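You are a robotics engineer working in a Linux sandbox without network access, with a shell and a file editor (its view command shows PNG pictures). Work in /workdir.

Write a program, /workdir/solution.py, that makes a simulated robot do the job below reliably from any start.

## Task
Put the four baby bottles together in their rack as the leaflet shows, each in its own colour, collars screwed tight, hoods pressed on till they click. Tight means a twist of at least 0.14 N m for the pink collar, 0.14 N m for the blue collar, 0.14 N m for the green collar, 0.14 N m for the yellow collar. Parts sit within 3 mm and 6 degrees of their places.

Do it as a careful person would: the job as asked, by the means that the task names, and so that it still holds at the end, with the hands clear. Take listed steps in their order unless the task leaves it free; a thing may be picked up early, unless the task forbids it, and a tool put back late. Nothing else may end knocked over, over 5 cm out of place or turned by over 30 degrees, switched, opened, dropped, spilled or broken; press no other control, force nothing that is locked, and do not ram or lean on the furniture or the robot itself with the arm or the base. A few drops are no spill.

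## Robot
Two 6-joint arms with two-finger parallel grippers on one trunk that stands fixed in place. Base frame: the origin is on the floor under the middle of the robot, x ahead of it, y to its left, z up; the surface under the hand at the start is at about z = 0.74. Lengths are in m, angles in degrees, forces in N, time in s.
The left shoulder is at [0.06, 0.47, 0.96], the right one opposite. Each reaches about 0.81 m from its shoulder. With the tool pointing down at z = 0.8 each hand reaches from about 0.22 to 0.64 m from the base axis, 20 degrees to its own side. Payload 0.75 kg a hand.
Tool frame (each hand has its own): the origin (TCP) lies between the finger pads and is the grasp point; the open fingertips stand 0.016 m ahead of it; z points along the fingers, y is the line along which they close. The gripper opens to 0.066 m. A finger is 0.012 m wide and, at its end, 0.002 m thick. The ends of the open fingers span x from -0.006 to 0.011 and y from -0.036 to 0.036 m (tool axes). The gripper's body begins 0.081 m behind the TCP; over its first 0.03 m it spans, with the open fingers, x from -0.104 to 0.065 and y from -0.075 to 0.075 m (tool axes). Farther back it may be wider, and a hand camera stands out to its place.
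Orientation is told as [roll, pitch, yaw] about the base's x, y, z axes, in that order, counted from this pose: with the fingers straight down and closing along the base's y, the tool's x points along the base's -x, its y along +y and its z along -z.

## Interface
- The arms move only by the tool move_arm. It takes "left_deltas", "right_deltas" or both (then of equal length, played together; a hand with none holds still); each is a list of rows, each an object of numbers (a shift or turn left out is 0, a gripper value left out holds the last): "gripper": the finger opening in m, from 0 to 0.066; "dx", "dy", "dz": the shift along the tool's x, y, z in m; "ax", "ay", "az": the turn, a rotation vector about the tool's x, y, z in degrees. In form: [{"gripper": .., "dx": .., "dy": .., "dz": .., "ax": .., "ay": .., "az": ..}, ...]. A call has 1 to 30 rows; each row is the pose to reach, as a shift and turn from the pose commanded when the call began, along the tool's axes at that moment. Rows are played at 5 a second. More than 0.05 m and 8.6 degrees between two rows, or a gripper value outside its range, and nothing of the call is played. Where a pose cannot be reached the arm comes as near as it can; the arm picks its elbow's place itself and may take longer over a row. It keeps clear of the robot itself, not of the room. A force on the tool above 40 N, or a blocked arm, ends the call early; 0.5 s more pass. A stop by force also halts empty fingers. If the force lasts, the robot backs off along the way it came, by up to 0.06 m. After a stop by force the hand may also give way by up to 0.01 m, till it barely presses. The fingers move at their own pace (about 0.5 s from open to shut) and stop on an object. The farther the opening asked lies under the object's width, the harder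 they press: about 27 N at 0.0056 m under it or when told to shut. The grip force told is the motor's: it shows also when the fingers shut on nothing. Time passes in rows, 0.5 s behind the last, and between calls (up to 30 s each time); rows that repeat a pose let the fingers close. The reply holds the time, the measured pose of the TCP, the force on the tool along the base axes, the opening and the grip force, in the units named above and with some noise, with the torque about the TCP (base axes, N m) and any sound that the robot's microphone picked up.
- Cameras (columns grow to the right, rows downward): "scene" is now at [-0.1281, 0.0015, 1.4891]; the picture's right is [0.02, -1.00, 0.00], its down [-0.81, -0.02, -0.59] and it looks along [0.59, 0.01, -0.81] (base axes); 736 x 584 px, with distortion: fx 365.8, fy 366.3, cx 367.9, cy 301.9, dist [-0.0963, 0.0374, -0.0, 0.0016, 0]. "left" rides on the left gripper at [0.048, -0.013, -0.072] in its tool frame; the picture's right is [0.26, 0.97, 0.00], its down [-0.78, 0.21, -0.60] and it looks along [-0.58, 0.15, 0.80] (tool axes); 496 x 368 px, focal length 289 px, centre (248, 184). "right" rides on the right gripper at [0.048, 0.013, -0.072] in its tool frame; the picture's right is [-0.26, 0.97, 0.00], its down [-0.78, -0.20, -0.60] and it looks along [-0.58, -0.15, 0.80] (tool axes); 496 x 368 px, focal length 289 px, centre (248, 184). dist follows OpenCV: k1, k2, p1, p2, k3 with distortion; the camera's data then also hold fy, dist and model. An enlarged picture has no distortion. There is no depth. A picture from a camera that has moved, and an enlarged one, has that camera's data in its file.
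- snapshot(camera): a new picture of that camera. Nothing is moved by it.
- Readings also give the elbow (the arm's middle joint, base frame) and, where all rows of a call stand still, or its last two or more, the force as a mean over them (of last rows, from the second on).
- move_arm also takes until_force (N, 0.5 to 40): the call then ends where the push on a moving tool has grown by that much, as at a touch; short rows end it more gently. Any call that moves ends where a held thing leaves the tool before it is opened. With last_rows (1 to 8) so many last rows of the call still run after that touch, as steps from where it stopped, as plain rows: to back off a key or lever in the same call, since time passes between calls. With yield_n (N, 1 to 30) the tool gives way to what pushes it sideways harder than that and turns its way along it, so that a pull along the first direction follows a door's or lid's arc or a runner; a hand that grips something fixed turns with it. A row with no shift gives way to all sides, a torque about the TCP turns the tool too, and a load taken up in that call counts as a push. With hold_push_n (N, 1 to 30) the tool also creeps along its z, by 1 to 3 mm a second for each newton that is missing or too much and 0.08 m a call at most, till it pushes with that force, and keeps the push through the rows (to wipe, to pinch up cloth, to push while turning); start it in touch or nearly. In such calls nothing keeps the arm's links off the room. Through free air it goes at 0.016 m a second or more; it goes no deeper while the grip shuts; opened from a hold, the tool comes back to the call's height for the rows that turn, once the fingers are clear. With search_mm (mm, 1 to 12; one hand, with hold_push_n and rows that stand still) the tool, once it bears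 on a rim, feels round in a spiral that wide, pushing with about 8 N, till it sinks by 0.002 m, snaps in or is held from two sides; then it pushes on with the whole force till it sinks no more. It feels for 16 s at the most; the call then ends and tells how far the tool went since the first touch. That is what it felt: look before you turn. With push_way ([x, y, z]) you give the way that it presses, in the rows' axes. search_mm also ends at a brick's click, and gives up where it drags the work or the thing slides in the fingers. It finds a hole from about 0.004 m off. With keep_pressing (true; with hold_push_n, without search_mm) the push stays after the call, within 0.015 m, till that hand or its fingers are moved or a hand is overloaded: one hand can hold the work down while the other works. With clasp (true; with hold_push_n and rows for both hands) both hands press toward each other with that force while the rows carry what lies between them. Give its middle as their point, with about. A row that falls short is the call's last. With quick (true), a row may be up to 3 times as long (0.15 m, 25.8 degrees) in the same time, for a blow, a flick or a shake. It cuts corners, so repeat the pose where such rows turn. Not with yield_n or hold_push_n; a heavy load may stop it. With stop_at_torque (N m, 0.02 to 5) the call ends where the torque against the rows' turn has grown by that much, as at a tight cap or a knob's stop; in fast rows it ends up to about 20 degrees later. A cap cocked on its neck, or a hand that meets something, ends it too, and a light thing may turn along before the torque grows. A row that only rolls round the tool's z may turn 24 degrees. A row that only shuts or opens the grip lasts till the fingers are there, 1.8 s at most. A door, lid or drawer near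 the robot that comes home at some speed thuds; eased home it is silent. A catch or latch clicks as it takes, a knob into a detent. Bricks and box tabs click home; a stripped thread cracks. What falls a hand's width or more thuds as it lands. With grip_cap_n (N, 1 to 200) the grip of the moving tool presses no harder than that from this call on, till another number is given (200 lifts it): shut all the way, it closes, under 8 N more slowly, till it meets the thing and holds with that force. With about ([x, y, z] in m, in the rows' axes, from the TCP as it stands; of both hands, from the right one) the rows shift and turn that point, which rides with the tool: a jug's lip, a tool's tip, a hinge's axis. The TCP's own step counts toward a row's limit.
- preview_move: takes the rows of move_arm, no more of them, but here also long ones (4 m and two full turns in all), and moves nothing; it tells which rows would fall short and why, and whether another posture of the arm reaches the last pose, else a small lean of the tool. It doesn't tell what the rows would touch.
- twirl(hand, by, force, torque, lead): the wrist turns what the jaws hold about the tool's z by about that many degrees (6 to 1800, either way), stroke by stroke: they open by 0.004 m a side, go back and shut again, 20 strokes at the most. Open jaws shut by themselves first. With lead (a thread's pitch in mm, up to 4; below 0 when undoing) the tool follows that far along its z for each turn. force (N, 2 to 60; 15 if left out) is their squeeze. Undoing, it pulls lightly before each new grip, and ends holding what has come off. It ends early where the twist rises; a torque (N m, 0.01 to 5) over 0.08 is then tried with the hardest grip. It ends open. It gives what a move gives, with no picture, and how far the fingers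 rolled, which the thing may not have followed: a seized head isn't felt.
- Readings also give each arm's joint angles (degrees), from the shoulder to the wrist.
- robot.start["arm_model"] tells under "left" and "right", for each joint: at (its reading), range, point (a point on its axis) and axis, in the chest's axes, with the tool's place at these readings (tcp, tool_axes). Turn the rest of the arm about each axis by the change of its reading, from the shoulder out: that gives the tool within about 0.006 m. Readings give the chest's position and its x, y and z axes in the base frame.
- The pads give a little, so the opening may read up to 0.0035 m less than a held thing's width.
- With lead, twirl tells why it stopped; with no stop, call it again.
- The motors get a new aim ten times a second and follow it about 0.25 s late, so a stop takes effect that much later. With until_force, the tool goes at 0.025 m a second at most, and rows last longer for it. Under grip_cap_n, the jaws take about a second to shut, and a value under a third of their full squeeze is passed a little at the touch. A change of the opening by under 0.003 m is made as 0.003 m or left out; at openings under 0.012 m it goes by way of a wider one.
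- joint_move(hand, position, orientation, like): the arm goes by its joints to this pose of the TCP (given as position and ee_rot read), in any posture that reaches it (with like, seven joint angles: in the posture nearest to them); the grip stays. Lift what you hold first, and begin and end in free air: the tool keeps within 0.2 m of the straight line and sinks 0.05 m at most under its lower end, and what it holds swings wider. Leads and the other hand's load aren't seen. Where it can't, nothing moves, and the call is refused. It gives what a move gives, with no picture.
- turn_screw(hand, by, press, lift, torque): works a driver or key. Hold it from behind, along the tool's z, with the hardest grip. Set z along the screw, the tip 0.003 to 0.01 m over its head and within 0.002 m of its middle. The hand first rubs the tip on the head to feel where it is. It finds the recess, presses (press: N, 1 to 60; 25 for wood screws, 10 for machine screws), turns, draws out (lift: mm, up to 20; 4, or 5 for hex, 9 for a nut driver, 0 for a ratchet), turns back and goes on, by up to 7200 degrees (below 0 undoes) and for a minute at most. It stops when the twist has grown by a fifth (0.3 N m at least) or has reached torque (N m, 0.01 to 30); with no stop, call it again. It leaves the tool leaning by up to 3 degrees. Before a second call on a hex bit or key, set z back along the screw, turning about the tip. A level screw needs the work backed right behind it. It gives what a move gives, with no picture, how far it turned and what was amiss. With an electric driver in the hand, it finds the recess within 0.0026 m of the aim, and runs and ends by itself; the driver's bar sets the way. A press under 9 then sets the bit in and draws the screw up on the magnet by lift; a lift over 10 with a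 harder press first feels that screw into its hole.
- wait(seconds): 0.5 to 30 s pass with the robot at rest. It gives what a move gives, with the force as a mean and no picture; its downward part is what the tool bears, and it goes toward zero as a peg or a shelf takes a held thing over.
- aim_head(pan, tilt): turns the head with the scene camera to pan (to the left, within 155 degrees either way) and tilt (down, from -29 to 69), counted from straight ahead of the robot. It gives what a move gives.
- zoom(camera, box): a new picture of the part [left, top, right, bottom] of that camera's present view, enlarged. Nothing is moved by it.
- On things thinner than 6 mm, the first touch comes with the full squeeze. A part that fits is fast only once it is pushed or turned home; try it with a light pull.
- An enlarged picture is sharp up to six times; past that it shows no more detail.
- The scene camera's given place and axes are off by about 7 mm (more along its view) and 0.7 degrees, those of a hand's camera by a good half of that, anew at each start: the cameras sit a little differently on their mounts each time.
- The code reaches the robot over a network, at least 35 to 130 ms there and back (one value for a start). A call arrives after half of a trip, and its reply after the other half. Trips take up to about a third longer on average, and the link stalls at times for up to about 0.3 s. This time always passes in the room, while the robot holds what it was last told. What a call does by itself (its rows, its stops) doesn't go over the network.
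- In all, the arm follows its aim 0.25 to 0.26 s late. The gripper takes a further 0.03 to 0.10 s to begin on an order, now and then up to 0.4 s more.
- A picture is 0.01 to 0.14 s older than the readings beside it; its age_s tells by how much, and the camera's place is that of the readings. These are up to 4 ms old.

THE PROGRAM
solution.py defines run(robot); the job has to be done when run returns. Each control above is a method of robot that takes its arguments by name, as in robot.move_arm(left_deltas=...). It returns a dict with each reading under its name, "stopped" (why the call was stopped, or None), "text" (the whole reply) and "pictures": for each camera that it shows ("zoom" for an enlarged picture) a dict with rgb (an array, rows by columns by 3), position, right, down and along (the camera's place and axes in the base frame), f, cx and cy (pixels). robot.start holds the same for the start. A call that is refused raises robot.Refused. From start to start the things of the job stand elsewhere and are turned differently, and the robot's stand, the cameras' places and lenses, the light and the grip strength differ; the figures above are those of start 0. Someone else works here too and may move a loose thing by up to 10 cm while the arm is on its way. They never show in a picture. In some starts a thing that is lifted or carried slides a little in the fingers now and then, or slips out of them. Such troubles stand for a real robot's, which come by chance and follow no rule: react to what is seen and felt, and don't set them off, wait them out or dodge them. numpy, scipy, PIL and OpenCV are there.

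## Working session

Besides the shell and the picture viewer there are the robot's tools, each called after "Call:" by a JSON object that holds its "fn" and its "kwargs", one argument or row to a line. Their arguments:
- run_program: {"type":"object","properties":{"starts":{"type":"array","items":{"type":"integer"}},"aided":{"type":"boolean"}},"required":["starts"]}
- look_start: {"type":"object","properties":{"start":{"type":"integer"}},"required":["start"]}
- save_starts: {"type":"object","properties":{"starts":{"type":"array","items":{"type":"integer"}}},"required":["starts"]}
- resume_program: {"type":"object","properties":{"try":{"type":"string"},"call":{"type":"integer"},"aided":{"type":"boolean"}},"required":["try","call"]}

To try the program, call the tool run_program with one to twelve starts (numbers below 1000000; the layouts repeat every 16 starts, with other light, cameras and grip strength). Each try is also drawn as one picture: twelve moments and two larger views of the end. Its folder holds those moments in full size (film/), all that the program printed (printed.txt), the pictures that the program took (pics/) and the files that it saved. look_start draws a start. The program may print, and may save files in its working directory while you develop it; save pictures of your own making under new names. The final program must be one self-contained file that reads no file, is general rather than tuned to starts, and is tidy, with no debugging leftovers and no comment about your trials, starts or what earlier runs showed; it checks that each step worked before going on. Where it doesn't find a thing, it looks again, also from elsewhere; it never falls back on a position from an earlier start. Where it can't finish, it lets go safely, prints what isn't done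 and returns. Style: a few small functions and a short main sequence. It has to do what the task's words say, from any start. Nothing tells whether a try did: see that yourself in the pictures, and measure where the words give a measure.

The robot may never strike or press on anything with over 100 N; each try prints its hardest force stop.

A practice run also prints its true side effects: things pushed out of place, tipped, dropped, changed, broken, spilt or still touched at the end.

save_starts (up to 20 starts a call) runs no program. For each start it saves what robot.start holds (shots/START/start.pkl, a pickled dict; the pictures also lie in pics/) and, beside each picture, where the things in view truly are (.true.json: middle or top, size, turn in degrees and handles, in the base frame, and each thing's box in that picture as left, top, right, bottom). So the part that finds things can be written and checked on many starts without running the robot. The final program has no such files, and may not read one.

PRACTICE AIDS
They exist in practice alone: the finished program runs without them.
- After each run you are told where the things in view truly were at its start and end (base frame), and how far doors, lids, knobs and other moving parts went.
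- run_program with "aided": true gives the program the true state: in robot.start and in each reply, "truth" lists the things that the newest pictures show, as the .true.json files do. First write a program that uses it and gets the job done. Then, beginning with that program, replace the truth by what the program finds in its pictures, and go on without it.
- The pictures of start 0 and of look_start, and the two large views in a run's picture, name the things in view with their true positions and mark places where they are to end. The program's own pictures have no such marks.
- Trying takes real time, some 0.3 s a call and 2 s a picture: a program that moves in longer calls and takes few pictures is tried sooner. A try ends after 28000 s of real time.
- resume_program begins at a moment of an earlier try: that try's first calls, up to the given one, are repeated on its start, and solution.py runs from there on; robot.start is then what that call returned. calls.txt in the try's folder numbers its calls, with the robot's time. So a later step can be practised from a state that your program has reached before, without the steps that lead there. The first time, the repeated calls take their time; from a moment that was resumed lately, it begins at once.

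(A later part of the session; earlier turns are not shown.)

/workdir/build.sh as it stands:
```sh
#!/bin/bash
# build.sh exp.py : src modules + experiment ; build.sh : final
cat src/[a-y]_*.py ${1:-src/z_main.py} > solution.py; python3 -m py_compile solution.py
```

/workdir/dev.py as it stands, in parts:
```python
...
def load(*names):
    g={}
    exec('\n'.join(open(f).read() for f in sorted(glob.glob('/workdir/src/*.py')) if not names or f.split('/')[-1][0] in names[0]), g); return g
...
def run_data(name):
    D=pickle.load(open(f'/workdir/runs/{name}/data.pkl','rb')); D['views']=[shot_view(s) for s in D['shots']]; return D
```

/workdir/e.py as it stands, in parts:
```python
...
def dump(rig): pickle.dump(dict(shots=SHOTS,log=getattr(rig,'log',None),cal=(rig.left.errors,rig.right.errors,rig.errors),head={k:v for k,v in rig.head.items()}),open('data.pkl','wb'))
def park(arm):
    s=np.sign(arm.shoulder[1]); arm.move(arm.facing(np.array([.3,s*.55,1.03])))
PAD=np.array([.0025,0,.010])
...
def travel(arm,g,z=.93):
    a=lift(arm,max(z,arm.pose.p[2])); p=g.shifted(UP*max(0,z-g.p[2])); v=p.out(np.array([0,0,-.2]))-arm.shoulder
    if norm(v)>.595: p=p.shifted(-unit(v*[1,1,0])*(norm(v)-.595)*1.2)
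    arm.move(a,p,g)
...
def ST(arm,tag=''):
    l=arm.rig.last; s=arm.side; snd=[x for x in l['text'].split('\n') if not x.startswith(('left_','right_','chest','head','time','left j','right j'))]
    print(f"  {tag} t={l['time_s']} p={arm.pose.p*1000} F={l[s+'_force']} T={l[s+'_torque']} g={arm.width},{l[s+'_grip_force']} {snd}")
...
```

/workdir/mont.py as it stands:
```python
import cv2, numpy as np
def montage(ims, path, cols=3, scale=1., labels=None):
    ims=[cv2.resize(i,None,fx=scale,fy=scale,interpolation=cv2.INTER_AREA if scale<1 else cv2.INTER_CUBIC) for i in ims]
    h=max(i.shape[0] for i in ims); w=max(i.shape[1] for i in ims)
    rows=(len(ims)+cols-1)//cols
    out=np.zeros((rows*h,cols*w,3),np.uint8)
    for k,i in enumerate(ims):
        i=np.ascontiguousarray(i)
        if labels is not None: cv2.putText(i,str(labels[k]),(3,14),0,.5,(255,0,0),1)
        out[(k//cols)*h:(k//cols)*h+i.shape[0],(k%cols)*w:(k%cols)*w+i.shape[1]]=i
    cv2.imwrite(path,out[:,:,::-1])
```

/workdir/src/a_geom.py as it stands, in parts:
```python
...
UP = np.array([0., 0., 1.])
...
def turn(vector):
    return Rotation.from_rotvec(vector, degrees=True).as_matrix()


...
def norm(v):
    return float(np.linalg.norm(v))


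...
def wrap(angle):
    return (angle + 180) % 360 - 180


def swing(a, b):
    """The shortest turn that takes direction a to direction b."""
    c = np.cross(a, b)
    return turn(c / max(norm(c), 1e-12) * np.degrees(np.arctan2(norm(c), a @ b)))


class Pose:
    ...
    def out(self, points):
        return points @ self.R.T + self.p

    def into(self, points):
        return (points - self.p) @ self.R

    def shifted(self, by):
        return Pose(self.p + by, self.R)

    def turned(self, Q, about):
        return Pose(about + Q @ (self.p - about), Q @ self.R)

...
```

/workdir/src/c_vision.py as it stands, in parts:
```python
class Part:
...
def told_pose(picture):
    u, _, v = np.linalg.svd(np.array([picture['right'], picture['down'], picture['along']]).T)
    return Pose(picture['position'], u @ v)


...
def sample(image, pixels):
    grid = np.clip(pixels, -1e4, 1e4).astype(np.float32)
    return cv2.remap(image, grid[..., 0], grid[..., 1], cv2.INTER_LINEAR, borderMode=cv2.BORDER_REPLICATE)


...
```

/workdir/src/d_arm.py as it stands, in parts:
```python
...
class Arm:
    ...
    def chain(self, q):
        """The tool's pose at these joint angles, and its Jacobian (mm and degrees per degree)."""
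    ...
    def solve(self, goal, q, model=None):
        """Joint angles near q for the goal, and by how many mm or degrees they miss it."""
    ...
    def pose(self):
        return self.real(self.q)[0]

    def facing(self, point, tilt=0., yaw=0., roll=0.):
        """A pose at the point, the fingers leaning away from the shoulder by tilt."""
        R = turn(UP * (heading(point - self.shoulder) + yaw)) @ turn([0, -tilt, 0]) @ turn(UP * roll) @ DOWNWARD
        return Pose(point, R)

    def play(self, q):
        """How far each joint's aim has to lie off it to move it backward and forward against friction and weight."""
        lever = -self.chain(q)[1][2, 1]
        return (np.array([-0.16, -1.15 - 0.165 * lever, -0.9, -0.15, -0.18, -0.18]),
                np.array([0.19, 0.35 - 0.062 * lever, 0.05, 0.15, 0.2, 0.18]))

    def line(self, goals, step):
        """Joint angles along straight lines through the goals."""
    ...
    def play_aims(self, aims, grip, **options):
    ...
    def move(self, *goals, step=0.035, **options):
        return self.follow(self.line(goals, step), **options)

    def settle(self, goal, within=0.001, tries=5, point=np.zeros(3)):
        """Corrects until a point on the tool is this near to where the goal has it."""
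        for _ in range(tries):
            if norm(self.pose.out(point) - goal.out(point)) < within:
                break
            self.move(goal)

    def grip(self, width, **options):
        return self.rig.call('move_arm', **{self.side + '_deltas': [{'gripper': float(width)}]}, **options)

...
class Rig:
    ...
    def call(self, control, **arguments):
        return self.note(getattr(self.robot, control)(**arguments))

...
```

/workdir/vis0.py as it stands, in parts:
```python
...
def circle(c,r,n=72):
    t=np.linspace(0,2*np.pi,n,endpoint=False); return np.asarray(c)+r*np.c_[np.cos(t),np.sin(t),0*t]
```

```bash
cd /workdir; head -5 runs/012_start0/printed.txt
cat > exp.py <<'E'
def body(rig):
    robot=rig.robot; L,R=rig.arms
    foot,hp,hR,L.aim,R.aim=pickle.load(open('/workdir/runs/009_start0/state.pkl','rb')); R.held=Part('collar','blue',Pose(hp,hR))
    def T():
        r=rig.robot.zoom(camera='scene',box=[300,200,420,320]); d={t['name']:t for t in r['truth']}
        b,c,k=d.get('blue feeding bottle'),d.get('blue collar'),d.get('bottle rack')
        print('     rel',b and c and wrap(c['yaw']-b['yaw']),'b',b and (b['yaw'],b['tilt']),'c',c and (c['foot_top_z'][0],c['yaw'],c['tilt']),'rack',k and (k['centre'][:2],k['yaw']))
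    g=R.pose; g=g.turned(swing(g.axis,-UP),foot+UP*.1); g=g.shifted((foot-g.out(PAD))*[1,1,0])
    print(norm(g.out(np.array([0,0,-.2]))-R.shoulder))
    R.grip(.064); R.move(g); R.settle(g,.001,2); j0=R.q[5]
    def at(j): return g.turned(turn(UP*(j0-j)),foot)
    def stroke(by,push,**o):
        n=int(abs(by)/12)+1
        rig.call('move_arm',right_deltas=[dict(az=by*k/n) for k in range(1,n+1)],hold_push_n=push,**o); ST(R,f'{by} {push}N j5={R.q[5]:.0f}'); T()
    def back():
        R.grip(.064); by=-120-R.q[5]; n=int(abs(by)/22)+1; rig.call('move_arm',right_deltas=[dict(az=by*k/n) for k in range(1,n+1)])
        R.aim=R.q+np.mean(R.play(R.q),0); R.settle(at(-120),.001,3); R.grip(0,grip_cap_n=200); ST(R,'regrip'); T()
    for push in (8,16,28):
        back()
        for k in range(3): stroke(80,push)
E
cat exp_common.py exp.py > e.py; ./build.sh e.py
```

```text
  -60 j5=35 t=142.4 p=[396.31  13.32 862.15] F=[-3.6, -4.5, 2.7] T=[0.01, 0.07, 0.03] g=0.0508,15.4 []
     rel 53.0 bottle (-161.0, 0) collar ([0.841, 0.86], -108.0, 0) rack ([0.358, 0.069], -101.0)
  -60 j5=95 t=145.4 p=[395.1   11.03 862.35] F=[-7.9, -10.4, 2.3] T=[0.11, 0.0, 0.04] g=0.0508,15.3 []
     rel 23.0 bottle (169.0, 1) collar ([0.841, 0.861], -168.0, 1) rack ([0.358, 0.069], -101.0)
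  regrip t=161.4 p=[393.81  15.26 859.83] F=[-1.5, -1.3, 1.3] T=[0.11, -0.14, -0.05] g=0.052,27.0 []
```

Call:
{"fn": "resume_program", "kwargs": {
  "try": "009_start0",
  "call": 127,
  "aided": true
}}

```text
start 0: the program ran to its end; ended at 184 s after 44 calls; force stops 1, the hardest at 47 N; side effects: bb bottle1 is still touched; bb collar1 is still touched; picture: runs/013_start0/film.png
truly, at the start (base frame, m): bottle rack middle [0.469, 0.14, 0.754], turned -74.0 degrees; pink feeding bottle middle [0.567, 0.327, 0.793], turned -119.0 degrees; vent tube middle [0.495, -0.335, 0.768], turned 104.0 degrees; teat middle [0.351, -0.168, 0.765], turned -90.0 degrees; blue feeding bottle middle [0.477, 0.453, 0.793], turned -73.0 degrees; vent tube middle [0.567, -0.084, 0.782], turned -90.0 degrees; teat middle [0.423, -0.085, 0.765], turned -90.0 degrees; green feeding bottle middle [0.565, 0.497, 0.793], turned -69.0 degrees; vent tube middle [0.619, -0.17, 0.768], turned -5.0 degrees; teat middle [0.424, -0.251, 0.765], turned -90.0 degrees; yellow feeding bottle middle [0.566, 0.412, 0.793], turned -44.0 degrees; vent tube middle [0.495, -0.167, 0.782], turned -90.0 degrees; teat middle [0.579, -0.336, 0.761], turned -127.0 degrees; pink collar middle [0.35, -0.267, 0.753], turned -36.0 degrees; pink hood middle [0.354, 0.495, 0.769], turned -179.0 degrees; blue collar middle [0.495, -0.084, 0.753], turned -90.0 degrees
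truly, at the end (base frame, m): bottle rack middle [0.359, 0.071, 0.754], turned -101.0 degrees; pink feeding bottle middle [0.567, 0.327, 0.793], turned -119.0 degrees; teat middle [0.351, -0.168, 0.765], turned -90.0 degrees; blue feeding bottle middle [0.396, 0.022, 0.8], turned 67.0 degrees; vent tube middle [0.567, -0.084, 0.782], turned -90.0 degrees; teat middle [0.397, 0.03, 0.872], turned 110.0 degrees; green feeding bottle middle [0.565, 0.497, 0.793], turned -69.0 degrees; vent tube middle [0.619, -0.17, 0.768], turned -5.0 degrees; teat middle [0.424, -0.251, 0.765], turned -90.0 degrees; yellow feeding bottle middle [0.566, 0.412, 0.793], turned -44.0 degrees; vent tube middle [0.495, -0.167, 0.782], turned -90.0 degrees; teat middle [0.579, -0.336, 0.761], turned -127.0 degrees; pink collar middle [0.35, -0.267, 0.753], turned -36.0 degrees; pink hood middle [0.354, 0.495, 0.769], turned -179.0 degrees; blue collar middle [0.396, 0.027, 0.847], turned -35.0 degrees; blue hood middle [0.472, 0.325, 0.769], turned -89.0 degrees
0.598736582681862
  regrip t=148.6 p=[391.33  15.3  865.3 ] F=[0.1, 1.1, 1.3] T=[-0.11, 0.09, 0.0] g=0.0503,27.2 []
     rel 78.0 b (-126.0, 1) c (0.844, -48.0, 1) rack ([0.358, 0.069], -101.0)
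  80 8N j5=-41 t=150.7 p=[393.47  15.42 862.39] F=[0.5, 0.1, 7.3] T=[-0.49, 0.1, 0.08] g=0.0503,26.9 []
     rel 23.0 b (-150.0, 1) c (0.841, -127.0, 1) rack ([0.358, 0.069], -101.0)
  80 8N j5=39 t=152.9 p=[396.86  14.14 861.32] F=[3.6, 1.4, 8.0] T=[-0.39, -0.13, 0.03] g=0.05,27.2 []
     rel -54.0 b (-154.0, 0) c (0.84, 152.0, 1) rack ([0.358, 0.069], -101.0)
  80 8N j5=119 t=155.0 p=[395.28  11.56 859.49] F=[-1.6, -4.9, 4.7] T=[-0.43, 0.09, 0.05] g=0.05,27.0 []
     rel -132.0 b (-155.0, 0) c (0.839, 73.0, 0) rack ([0.358, 0.069], -101.0)
  regrip t=163.0 p=[391.37  13.63 860.12] F=[9.1, 13.4, 1.1] T=[-0.14, 0.17, -0.02] g=0.05,27.1 []
     rel -132.0 b (-155.0, 0) c (0.839, 73.0, 0) rack ([0.358, 0.069], -101.0)
  80 16N j5=-41 t=165.1 p=[393.92  17.77 858.53] F=[3.5, 3.4, 15.1] T=[-0.56, 0.54, 0.01] g=0.0503,26.7 []
     rel 153.0 b (-160.0, 1) c (0.838, -7.0, 1) rack ([0.358, 0.07], -101.0)
  80 16N j5=39 t=167.3 p=[399.77  17.62 856.84] F=[0.2, -5.8, 14.1] T=[-0.72, -0.13, 0.13] g=0.0503,26.9 []
     rel 75.0 b (-162.0, 2) c (0.837, -87.0, 2) rack ([0.358, 0.07], -101.0)
  80 16N j5=119 t=169.4 p=[398.68  19.8  852.9 ] F=[1.7, 1.8, 19.0] T=[-0.34, 0.26, 0.04] g=0.0505,27.1 []
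     rel -6.0 b (-161.0, 6) c (0.835, -167.0, 5) rack ([0.358, 0.07], -101.0)
  regrip t=177.5 p=[391.19  14.57 861.22] F=[-3.5, -4.3, -3.9] T=[0.05, -0.12, -0.03] g=0.05,26.5 []
     rel -6.0 b (-161.0, 0) c (0.84, -167.0, 0) rack ([0.358, 0.07], -101.0)
  80 28N j5=-41 t=179.8 p=[394.32  19.72 856.65] F=[-0.6, -1.5, 21.9] T=[-0.58, 0.69, 0.05] g=0.0503,26.6 []
     rel -75.0 b (-172.0, 1) c (0.836, 113.0, 1) rack ([0.358, 0.07], -101.0)
  80 28N j5=38 t=182.0 p=[404.66  22.74 854.53] F=[-0.3, -5.4, 23.0] T=[-0.51, 0.01, 0.5] g=0.0505,26.3 []
     rel -102.0 b (137.0, 7) c (0.834, 35.0, 7) rack ([0.358, 0.07], -101.0)
  80 28N j5=106 t=184.2 p=[400.04  20.74 848.8 ] F=[3.0, 4.8, 6.9] T=[-0.13, 0.22, -0.16] g=0.0495,25.4 ['stops so far: 1, the hardest at 47 N', 'stopped in row 7 (right hand): the force on the tool passed its limit at 47 N (the readings are from after the stop); the commanded pose is now the measured one']
     rel -102.0 b (67.0, 6) c (0.834, -35.0, 6) rack ([0.359, 0.071], -101.0)
```

```bash
cd /workdir
cat > exp.py <<'E'
def body(rig):
    robot=rig.robot; L,R=rig.arms
    foot,hp,hR,L.aim,R.aim=pickle.load(open('/workdir/runs/009_start0/state.pkl','rb'))
    rec=[]
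    def note(arm,tag):
        l=rig.last; rec.append(dict(tag=tag,aim=arm.aim.copy(),q=arm.q.copy(),J=arm.chain(arm.q)[1],W=np.r_[l[arm.side+'_force'],l[arm.side+'_torque']],p=arm.pose.p,t=l['time_s']))
    def press(arm,tag,n,step):
        c=arm.chain(arm.aim)[0]; note(arm,tag); k=0
        while k<n and arm.force[2]<27:
            k+=1; arm.play_aims([arm.solve(c.shifted(-UP*step*k),arm.aim,arm.chain)[0]]*3,None); note(arm,tag)
        for j in range(k-1,-3,-1):
            arm.play_aims([arm.solve(c.shifted(-UP*step*j),arm.aim,arm.chain)[0]]*3,None); note(arm,tag+'up')
    R.grip(0,grip_cap_n=200); press(R,'collar',10,.002)
    R.grip(.064); R.move(R.pose.shifted(UP*.06)); park(R)
    for tag,p,t in (('t0',[.33,.22,.757],0),('t25',[.47,.17,.757],25)):
        g=L.facing(np.array(p),t); L.grip(0); travel(L,g.shifted(UP*.02)); L.move(g.shifted(UP*.003),step=.005); press(L,tag,14,.002); L.move(L.pose.shifted(UP*.15))
    pickle.dump(rec,open('rec.pkl','wb'))
E
cat exp_common.py exp.py > e.py; ./build.sh e.py
```

```text
(no output)
```

Call:
{"fn": "resume_program", "kwargs": {
  "try": "009_start0",
  "call": 127
}}

```text
start 0: the program ran to its end; ended at 228 s after 67 calls; force stops 0; side effects: none; picture: runs/014_start0/film.png
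truly, at the start (base frame, m): bottle rack middle [0.469, 0.14, 0.754], turned -74.0 degrees; pink feeding bottle middle [0.567, 0.327, 0.793], turned -119.0 degrees; vent tube middle [0.495, -0.335, 0.768], turned 104.0 degrees; teat middle [0.351, -0.168, 0.765], turned -90.0 degrees; blue feeding bottle middle [0.477, 0.453, 0.793], turned -73.0 degrees; vent tube middle [0.567, -0.084, 0.782], turned -90.0 degrees; teat middle [0.423, -0.085, 0.765], turned -90.0 degrees; green feeding bottle middle [0.565, 0.497, 0.793], turned -69.0 degrees; vent tube middle [0.619, -0.17, 0.768], turned -5.0 degrees; teat middle [0.424, -0.251, 0.765], turned -90.0 degrees; yellow feeding bottle middle [0.566, 0.412, 0.793], turned -44.0 degrees; vent tube middle [0.495, -0.167, 0.782], turned -90.0 degrees; teat middle [0.579, -0.336, 0.761], turned -127.0 degrees; pink collar middle [0.35, -0.267, 0.753], turned -36.0 degrees; pink hood middle [0.354, 0.495, 0.769], turned -179.0 degrees; blue collar middle [0.495, -0.084, 0.753], turned -90.0 degrees
truly, at the end (base frame, m): bottle rack middle [0.358, 0.069, 0.754], turned -101.0 degrees; pink feeding bottle middle [0.567, 0.327, 0.793], turned -119.0 degrees; teat middle [0.351, -0.168, 0.765], turned -90.0 degrees; blue feeding bottle middle [0.393, 0.016, 0.798], turned -126.0 degrees; vent tube middle [0.567, -0.084, 0.782], turned -90.0 degrees; teat middle [0.392, 0.015, 0.87], turned -78.0 degrees; green feeding bottle middle [0.565, 0.497, 0.793], turned -69.0 degrees; vent tube middle [0.619, -0.17, 0.768], turned -5.0 degrees; teat middle [0.424, -0.251, 0.765], turned -90.0 degrees; yellow feeding bottle middle [0.566, 0.412, 0.793], turned -44.0 degrees; vent tube middle [0.495, -0.167, 0.782], turned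 -90.0 degrees; teat middle [0.579, -0.336, 0.761], turned -127.0 degrees; pink collar middle [0.35, -0.267, 0.753], turned -36.0 degrees; pink hood middle [0.354, 0.495, 0.769], turned -179.0 degrees; blue collar middle [0.393, 0.016, 0.851], turned -49.0 degrees; blue hood middle [0.472, 0.325, 0.769], turned -89.0 degrees
```

```bash
cd /workdir; cat > t7.py <<'E'
from dev import *
rec=pickle.load(open('runs/014_start0/rec.pkl','rb'))
last=None
for r in rec:
    J=r['J']; tau=(J[:3].T@r['W'][:3])*np.degrees(1)/1000+J[3:].T@r['W'][3:]
    print(f"{r['tag']:9s}",(r['p']*1000).round(1),r['W'][:3].round(0),'d',(r['aim']-r['q'])[:5].round(2),'tau',tau[:5].round(1))
E
python3 t7.py | tr -s ' '
```

```text
collar [394.3 15.4 862.4] [ 3. 5. 14.] d [ 0.19 0.1 -0.27 -0.03 0.23] tau [ 0.2 -8.5 -5.7 0.5 -1.2]
collar [394.4 15.4 862.4] [ 3. 4. 15.] d [ 0.2 0.2 -0.07 -0.01 -0.06] tau [-0.3 -9.1 -5.9 0.4 -1.1]
collar [394.5 15.7 862.7] [ 2. 2. 17.] d [ 0.2 0.42 -0.06 -0.01 -0.11] tau [-0.5 -9.9 -5.9 0.4 -0.7]
collar [394.7 16. 862.7] [ 2. 3. 18.] d [ 0.23 0.69 -0.23 -0.15 0.06] tau [ 0.2 -10.5 -6.3 0.6 -0.8]
collar [394.8 16.5 862.6] [ 1. 0. 18.] d [ 0.23 0.76 -0.02 -0.17 -0.12] tau [ -0.2 -10.5 -5.8 0.5 -0.3]
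collar [395. 17. 862.7] [ 1. -2. 21.] d [ 0.22 0.88 0.16 -0.15 -0.26] tau [ -0.8 -12. -6.3 0.4 -0.1]
collar [394.8 17. 862.8] [-0. 0. 20.] d [ 0.24 1.24 -0.16 -0.28 -0.08] tau [ 0.2 -11.6 -6.3 0.7 -0.3]
collar [395.1 17.7 862.7] [-1. -1. 22.] d [ 0.21 1.35 -0.01 -0.24 -0.12] tau [ 0.1 -12.6 -6.6 0.7 -0.1]
collar [395. 18.4 863. ] [-1. 0. 23.] d [ 0.22 1.62 -0.12 -0.43 0.01] tau [ 0.7 -13.2 -7. 1. -0.2]
collar [395.2 19.2 863. ] [-1. -1. 25.] d [ 0.19 1.7 0.08 -0.39 -0.09] tau [ 0.1 -14.2 -7.5 0.9 -0.2]
collar [395.2 19.7 863.3] [-2. -2. 23.] d [ 0.18 1.87 0.19 -0.45 -0.19] tau [ 0.4 -13. -6.4 0.9 0.2]
collarup [395.2 19.7 863.3] [-2. -1. 22.] d [ 0.16 1.76 0.02 -0.4 0.11] tau [ 0.5 -12.6 -6.5 0.9 -0.1]
collarup [395.2 19.7 863.3] [-2. -4. 22.] d [ 0.16 1.63 -0.13 -0.42 0.39] tau [ -0.2 -12.5 -6.1 0.6 0.1]
collarup [395.2 19.7 863.3] [-3. -5. 20.] d [ 0.16 1.51 -0.29 -0.44 0.66] tau [ -0.2 -11.7 -5.5 0.6 0.2]
collarup [395.1 19.3 863.3] [-4. -3. 17.] d [ 0.18 1.38 -0.44 -0.48 0.81] tau [ 0.6 -9.6 -4.5 0.7 0.1]
collarup [395.1 18.9 862.9] [-2. -2. 14.] d [ 0.19 1.23 -0.59 -0.45 0.98] tau [ 0.4 -8. -4.1 0.6 -0.2]
collarup [394.7 17.3 862.6] [-6. -8. 12.] d [ 0.21 1.07 -0.66 -0.31 0.72] tau [ 0.2 -6.1 -1.5 0.4 1.3]
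collarup [394.6 16.8 862.5] [-4. -6. 10.] d [ 0.22 0.89 -0.71 -0.29 0.76] tau [-0.2 -5.5 -1.8 0.2 0.8]
collarup [394.4 16.1 862.1] [-4. -5. 9.] d [ 0.22 0.77 -0.91 -0.22 0.88] tau [ 0.1 -4.8 -1.6 0.3 0.7]
collarup [394.3 15.6 862.2] [-5. -7. 6.] d [ 0.24 0.61 -0.95 -0.23 0.87] tau [ 0. -2.6 0.2 0.2 1.3]
collarup [394.2 15.3 862.1] [-6. -7. 6.] d [ 0.24 0.36 -0.85 -0.2 0.77] tau [ 0.3 -3.2 -0. 0.3 1.4]
collarup [394.2 15. 862.1] [-2. -4. 6.] d [ 0.24 0.25 -1.04 -0.17 1.01] tau [-0.3 -3.3 -0.9 0.1 0.6]
collarup [393.7 14.4 861.9] [-4. -4. 5.] d [ 0.25 0.18 -1.32 -0.21 1.16] tau [ 0.4 -2.8 -0.5 0.3 0.7]
t0 [330.7 221.4 759.7] [-5. 4. 2.] d [ 0.14 -0.04 -1.02 0.45 -0.05] tau [0.1 0.5 2.4 0.1 1.3]
t0 [331. 221.3 757.1] [-4. 4. 1.] d [ 0.13 -0.15 -0.95 0.5 0.02] tau [-0.2 0.8 2.2 0. 1.2]
t0 [331.3 221.2 756.8] [-4. 5. 6.] d [ 0.12 0.12 -0.97 0.56 -0.15] tau [-0.4 -0.7 2.1 -0.1 1.6]
t0 [331.3 221.2 756.8] [-6. 6. 14.] d [ 0.12 0.43 -0.97 0.54 -0.46] tau [-0.2 -2.8 2. 0. 2.2]
t0 [331.4 221.2 756.7] [-9. 7. 19.] d [ 0.13 0.72 -0.96 0.53 -0.76] tau [ 0.2 -4.2 2.2 0.1 2.7]
t0 [331.5 221.2 756.7] [-10. 9. 25.] d [ 0.12 1.03 -0.96 0.57 -1.07] tau [ 0. -5.6 2.4 0.1 3.3]
t0 [331.5 221.2 756.7] [-12. 12. 29.] d [ 0.12 1.35 -0.98 0.55 -1.37] tau [-0.4 -6.5 3.1 -0.1 4.1]
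t0up [331.5 221.2 756.7] [-12. 12. 27.] d [ 0.12 1.03 -0.96 0.57 -1.07] tau [-0.2 -6. 3.2 -0. 3.8]
t0up [331.5 221.2 756.7] [-12. 11. 27.] d [ 0.12 0.72 -0.95 0.59 -0.76] tau [-0.2 -6.2 2.8 -0. 3.6]
t0up [331.5 221.2 756.7] [-9. 6. 23.] d [ 0.12 0.4 -0.95 0.6 -0.46] tau [ 0.6 -5.8 1.2 0.2 2.5]
t0up [331.4 221.2 756.7] [-7. 6. 19.] d [ 0.11 0.09 -0.95 0.62 -0.14] tau [ 0.3 -4.8 0.9 0.1 2. ]
t0up [331.2 221.2 756.8] [-6. 4. 9.] d [ 0.11 -0.22 -0.9 0.6 0.04] tau [ 0.3 -1.7 1.8 0.1 1.5]
t0up [331.1 221.2 756.8] [-3. 2. 6.] d [ 0.1 -0.53 -0.92 0.61 0.36] tau [ 0.1 -1.5 0.5 -0. 0.7]
t0up [330.5 221.7 756.8] [-3. 3. -0.] d [ 0.1 -0.86 -0.87 0.62 0.34] tau [ 0. 0.8 1.8 -0. 0.7]
t0up [329.8 222.6 756.7] [-2. 2. -2.] d [ 0.12 -1.15 -0.95 0.65 0.49] tau [-0.2 1.2 1.5 -0.1 0.4]
t25 [470.3 170.3 759.9] [-2. 1. 3.] d [ 0.29 -0.22 -0.43 -0.4 -0.18] tau [-0.1 -0.8 0.2 0. 0.3]
t25 [470.5 170.1 759.6] [-5. 4. 6.] d [ 0.29 0.01 -0.47 -0.46 -0.26] tau [-0.1 -1.6 1. -0. 0.8]
t25 [470.6 170.1 759.5] [-8. 6. 12.] d [ 0.29 0.27 -0.48 -0.45 -0.51] tau [-0.1 -3.6 1. -0. 1. ]
t25 [471.1 170. 759.4] [-8. 6. 14.] d [ 0.32 0.51 -0.52 -0.49 -0.52] tau [ 0.2 -4.8 0.6 -0. 1. ]
t25 [471.2 170. 759.3] [-12. 10. 19.] d [ 0.33 0.78 -0.55 -0.52 -0.73] tau [-0.3 -5.9 1.5 0. 1.7]
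t25 [471.3 170. 759.3] [-15. 13. 22.] d [ 0.33 1.06 -0.61 -0.51 -0.9 ] tau [-0.6 -6.7 2.5 -0. 2.3]
t25 [471.6 169.8 759.2] [-18. 13. 26.] d [ 0.33 1.31 -0.65 -0.55 -1. ] tau [ 0.3 -7.9 2.4 0. 2.4]
t25 [472.1 169.1 759.3] [-19. 13. 26.] d [ 0.3 1.55 -0.65 -0.58 -1. ] tau [ 0.5 -8.1 2.5 0.1 2.4]
t25 [472.4 169. 759.3] [-21. 16. 30.] d [ 0.31 1.82 -0.69 -0.63 -1.14] tau [-0.4 -9.2 3. -0. 2.9]
t25up [472.3 168.9 759.3] [-20. 16. 28.] d [ 0.29 1.53 -0.65 -0.59 -0.89] tau [-0.6 -8.7 2.9 -0.1 2.6]
t25up [472.3 168.9 759.3] [-20. 16. 28.] d [ 0.29 1.24 -0.61 -0.54 -0.64] tau [-0.4 -8.9 2.6 -0.1 2.4]
t25up [472.3 168.9 759.3] [-17. 14. 27.] d [ 0.29 0.95 -0.58 -0.5 -0.39] tau [-0.7 -9.1 1.6 -0.1 1.9]
t25up [472.2 169. 759.3] [-15. 11. 22.] d [ 0.3 0.68 -0.55 -0.47 -0.17] tau [ 0.3 -7.3 1.7 0. 1.7]
t25up [472.2 169. 759.4] [-13. 9. 21.] d [ 0.29 0.42 -0.54 -0.43 0.08] tau [ 0.4 -7.3 0.7 0. 1.1]
t25up [472. 169. 759.5] [-8. 5. 17.] d [ 0.29 0.14 -0.47 -0.44 0.21] tau [ 0.4 -6.8 -0.8 0. 0.3]
t25up [471.9 169. 759.5] [-6. 4. 13.] d [ 0.28 -0.13 -0.46 -0.45 0.47] tau [ 0.3 -5.1 -0.9 -0. 0.1]
t25up [471.9 169. 759.6] [-2. 2. 9.] d [ 0.28 -0.41 -0.37 -0.41 0.57] tau [ 0. -3.9 -1.4 -0. -0.3]
t25up [471.8 168.9 759.6] [ 0. -0. 6.] d [ 0.28 -0.69 -0.35 -0.38 0.8 ] tau [ 0. -3.5 -2.2 -0. -0.8]
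t25up [471.8 168.9 759.6] [ 2. -1. 3.] d [ 0.27 -0.99 -0.24 -0.35 0.88] tau [-0.1 -2.1 -2. -0. -0.9]
```

```bash
cd /workdir
cat > t7.py <<'E'
from dev import *
ims=[]
for n in range(16):
    s=pickle.load(open(f'shots/{n}/start.pkl','rb')); p=s['pictures']['scene']; P=told_pose(p)
    xs=np.arange(.85,.15,-.0025); ys=np.arange(.62,-.62,-.0025); X,Y=np.meshgrid(xs,ys,indexing='ij')
    q=P.into(np.stack([X,Y,0*X+.742],-1)); u=q[...,:2]/q[...,2:]; r2=(u**2).sum(-1,keepdims=True); d=p['dist']; u=u*(1+d[0]*r2+d[1]*r2**2)*p['f']+[p['cx'],p['cy']]
    im=sample(p['rgb'],u).copy()
    for x in (.3,.4,.5): cv2.line(im,(0,int((.85-x)/.0025)),(12,int((.85-x)/.0025)),(255,0,0),1)
    for sy in (.47,-.47): cv2.circle(im,(int((.62-sy)/.0025),int(.79/.0025)),int(.585/.0025),(255,0,0),1)
    ims.append(im)
montage(ims,'v/a.png',3,labels=range(16))
E
python3 t7.py
```

```text
(no output)
```

View /workdir/v/a.png

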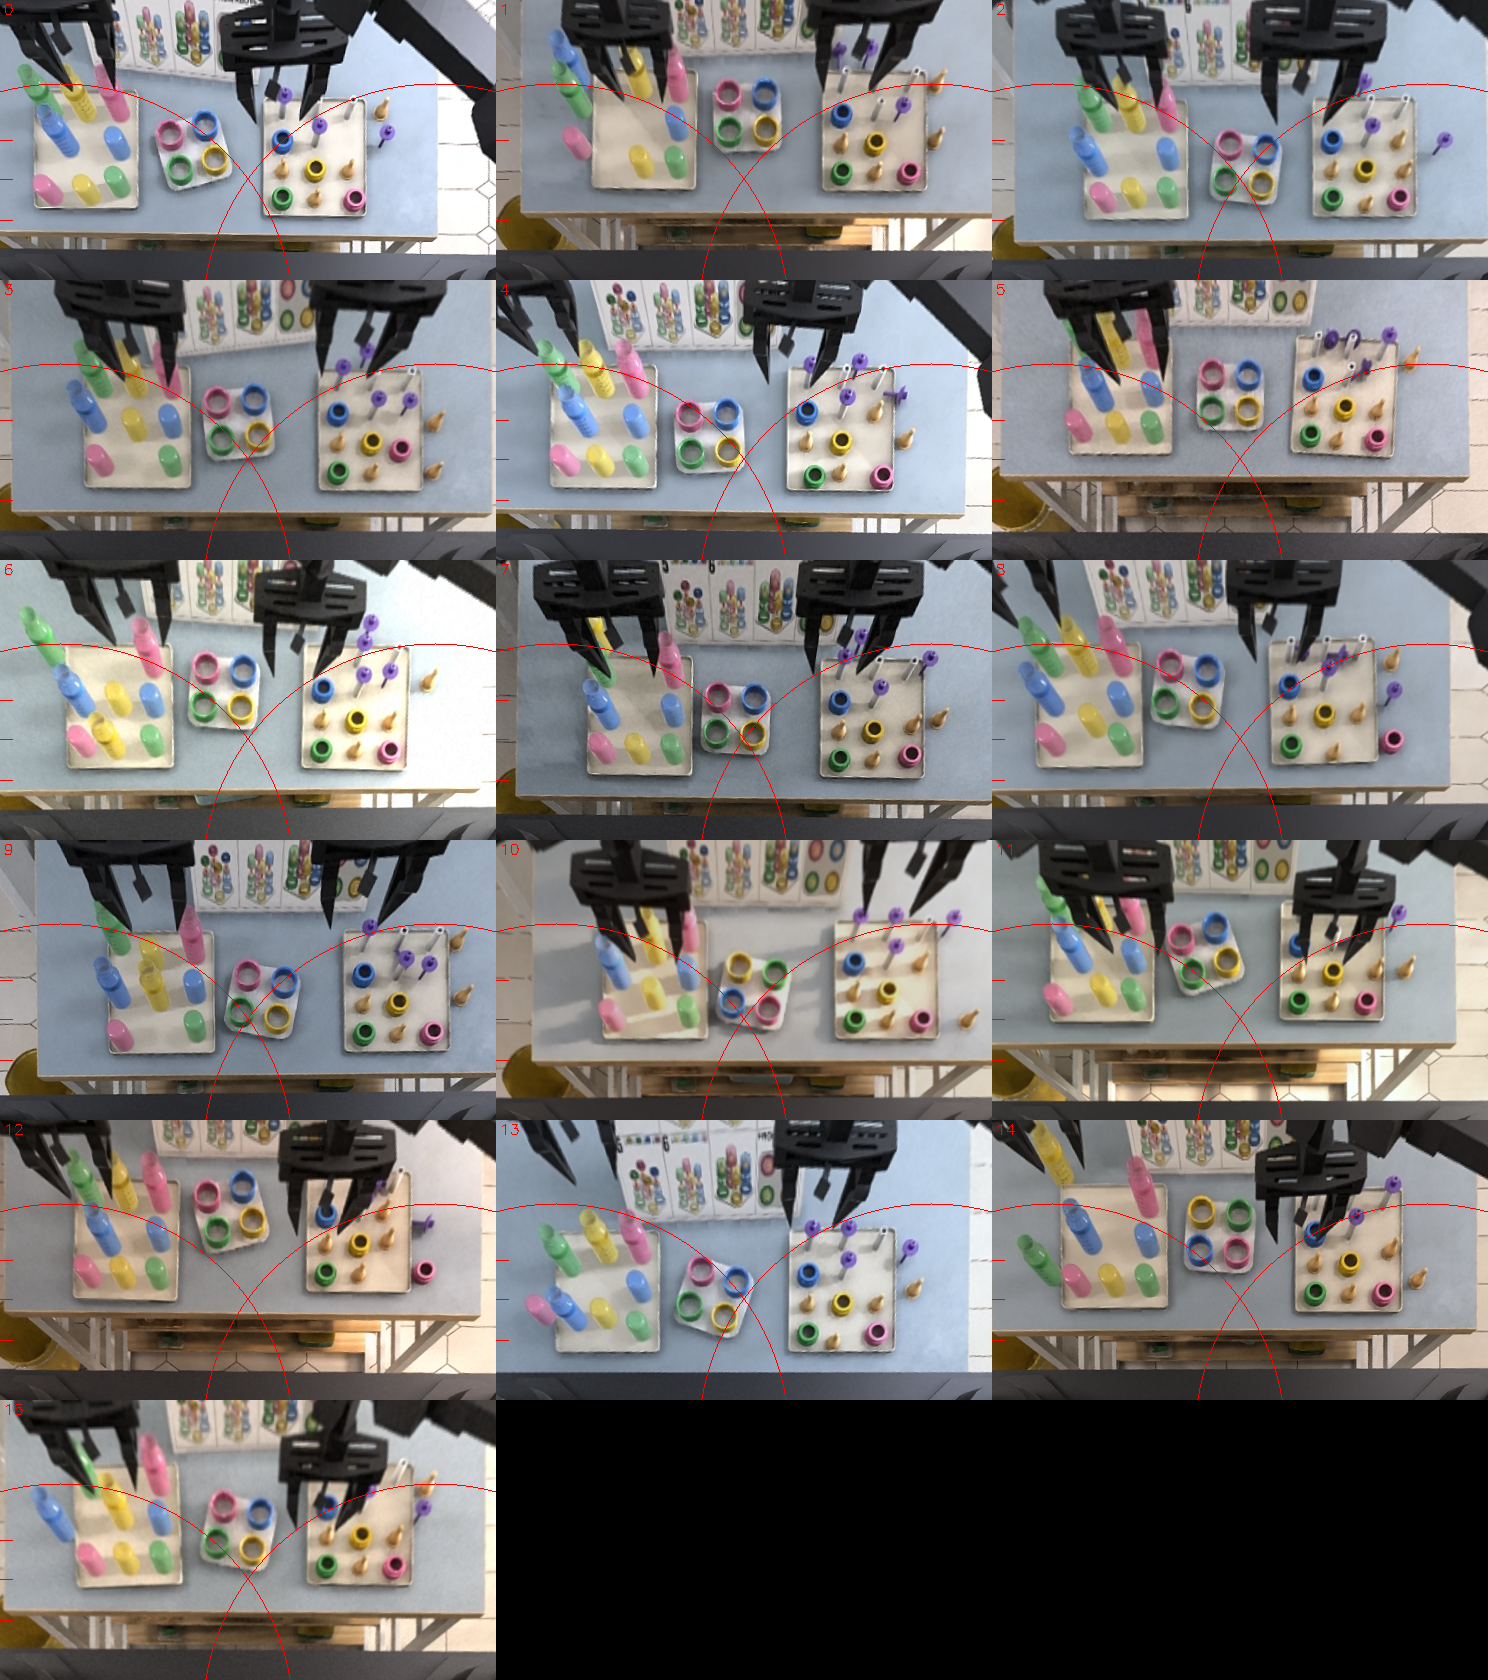

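```bash
cd /workdir
cat > t7.py <<'E'
from dev import *
for name in ('009_start0','007_start0'):
  L=run_data(name)['log']
  for side in ('left','right'):
    l=[x for x in L if x['side']==side]
    inn=np.array([np.where(x['way']!=0,x['aim']-x['q']-x['lead'],np.nan) for x in l])
    print(name,side,len(l),'mean',np.nanmean(inn,0),'sd',np.nanstd(inn,0))
    for j in range(6):
        a=inn[:,j]; a=a[~np.isnan(a)]; a=np.clip(a,-.6,.6); print('   j',j,len(a),'ac',np.corrcoef(a[1:],a[:-1])[0,1].round(2),' '.join(f'{v*100:.0f}' for v in a[:44]) if name[2]=='9' else '')
E
python3 t7.py
```

```text
009_start0 left 22 mean [ 0.03  0.04 -0.09  0.07  0.03  0.07] sd [0.23 0.23 0.34 0.37 0.26 0.33]
   j 0 19 ac 0.41 49 10 19 19 18 60 2 -19 -11 -3 1 -14 -15 -10 -5 -4 -4 -0 -44
   j 1 22 ac 0.05 46 58 6 -5 15 -19 -13 -0 2 2 5 -5 -22 59 -9 -7 -10 -5 -6 26 -30 -9
   j 2 22 ac 0.18 6 -24 -38 12 -33 -5 -13 5 10 26 15 28 37 -60 -47 -18 -5 -14 -12 -2 -29 23
   j 3 12 ac -0.3 -60 36 40 38 -4 24 1 33 -4 11 3 10
   j 4 18 ac 0.02 13 1 37 -22 28 17 10 10 -19 -14 -22 -26 -20 60 10 -12 -5 -13
   j 5 9 ac 0.21 60 -3 -34 -35 10 5 21 -0 17
009_start0 right 47 mean [ 0.19  0.04 -0.11 -0.08  0.03  0.35] sd [0.14 0.2  0.25 0.34 0.24 0.38]
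   j 0 42 ac 0.73 60 36 35 35 25 21 22 9 10 7 10 9 9 8 31 30 29 24 24 25 25 12 9 9 12 13 14 4 25 21 21 16 15 14 14 16 12 11 12 12 12 0
   j 1 40 ac 0.34 42 59 21 13 21 4 1 14 2 8 -21 3 2 50 -6 -7 -12 -16 13 -17 -25 -25 -16 14 22 -3 -5 -2 16 -17 -17 -3 -2 24 2 -14 4 -1 -2 47
   j 2 46 ac 0.02 -9 -8 1 -28 -34 33 -4 -3 -19 -26 12 -52 -1 -41 -35 14 12 8 -48 32 28 28 -8 -55 -60 -24 -17 -14 -7 -21 -21 17 -23 -3 -36 11 20 20 -32 7 -18 -6 20 -60
   j 3 25 ac 0.48 -60 -20 -54 -60 7 -22 9 4 -1 -8 11 10 10 -3 -10 20 3 21 19 19 6 -4 15 4 -14
   j 4 44 ac -0.04 -11 -12 -5 41 38 -43 19 18 13 19 2 4 39 17 -23 -16 -1 47 -35 -19 -19 44 11 31 -12 10 30 11 -9 -23 15 15 11 -26 -31 -31 25 -25 -32 33 -15 25 5 8
   j 5 9 ac 0.15 60 25 50 60 -2 6 12 30 8
007_start0 left 32 mean [ 0.08  0.09  0.02  0.55  0.07 -0.53] sd [0.19 0.32 0.34 1.34 0.34 1.38]
   j 0 25 ac 0.05 
   j 1 32 ac 0.04 
   j 2 28 ac -0.12 
   j 3 28 ac 0.43 
   j 4 26 ac -0.19 
   j 5 25 ac 0.47 
007_start0 right 43 mean [ 0.11  0.03  0.16 -0.08  0.04  0.06] sd [0.23 0.27 0.3  1.8  0.29 1.87]
   j 0 39 ac 0.54 
   j 1 39 ac 0.28 
   j 2 41 ac 0.17 
   j 3 40 ac -0.03 
   j 4 32 ac -0.22 
   j 5 37 ac -0.13 
```

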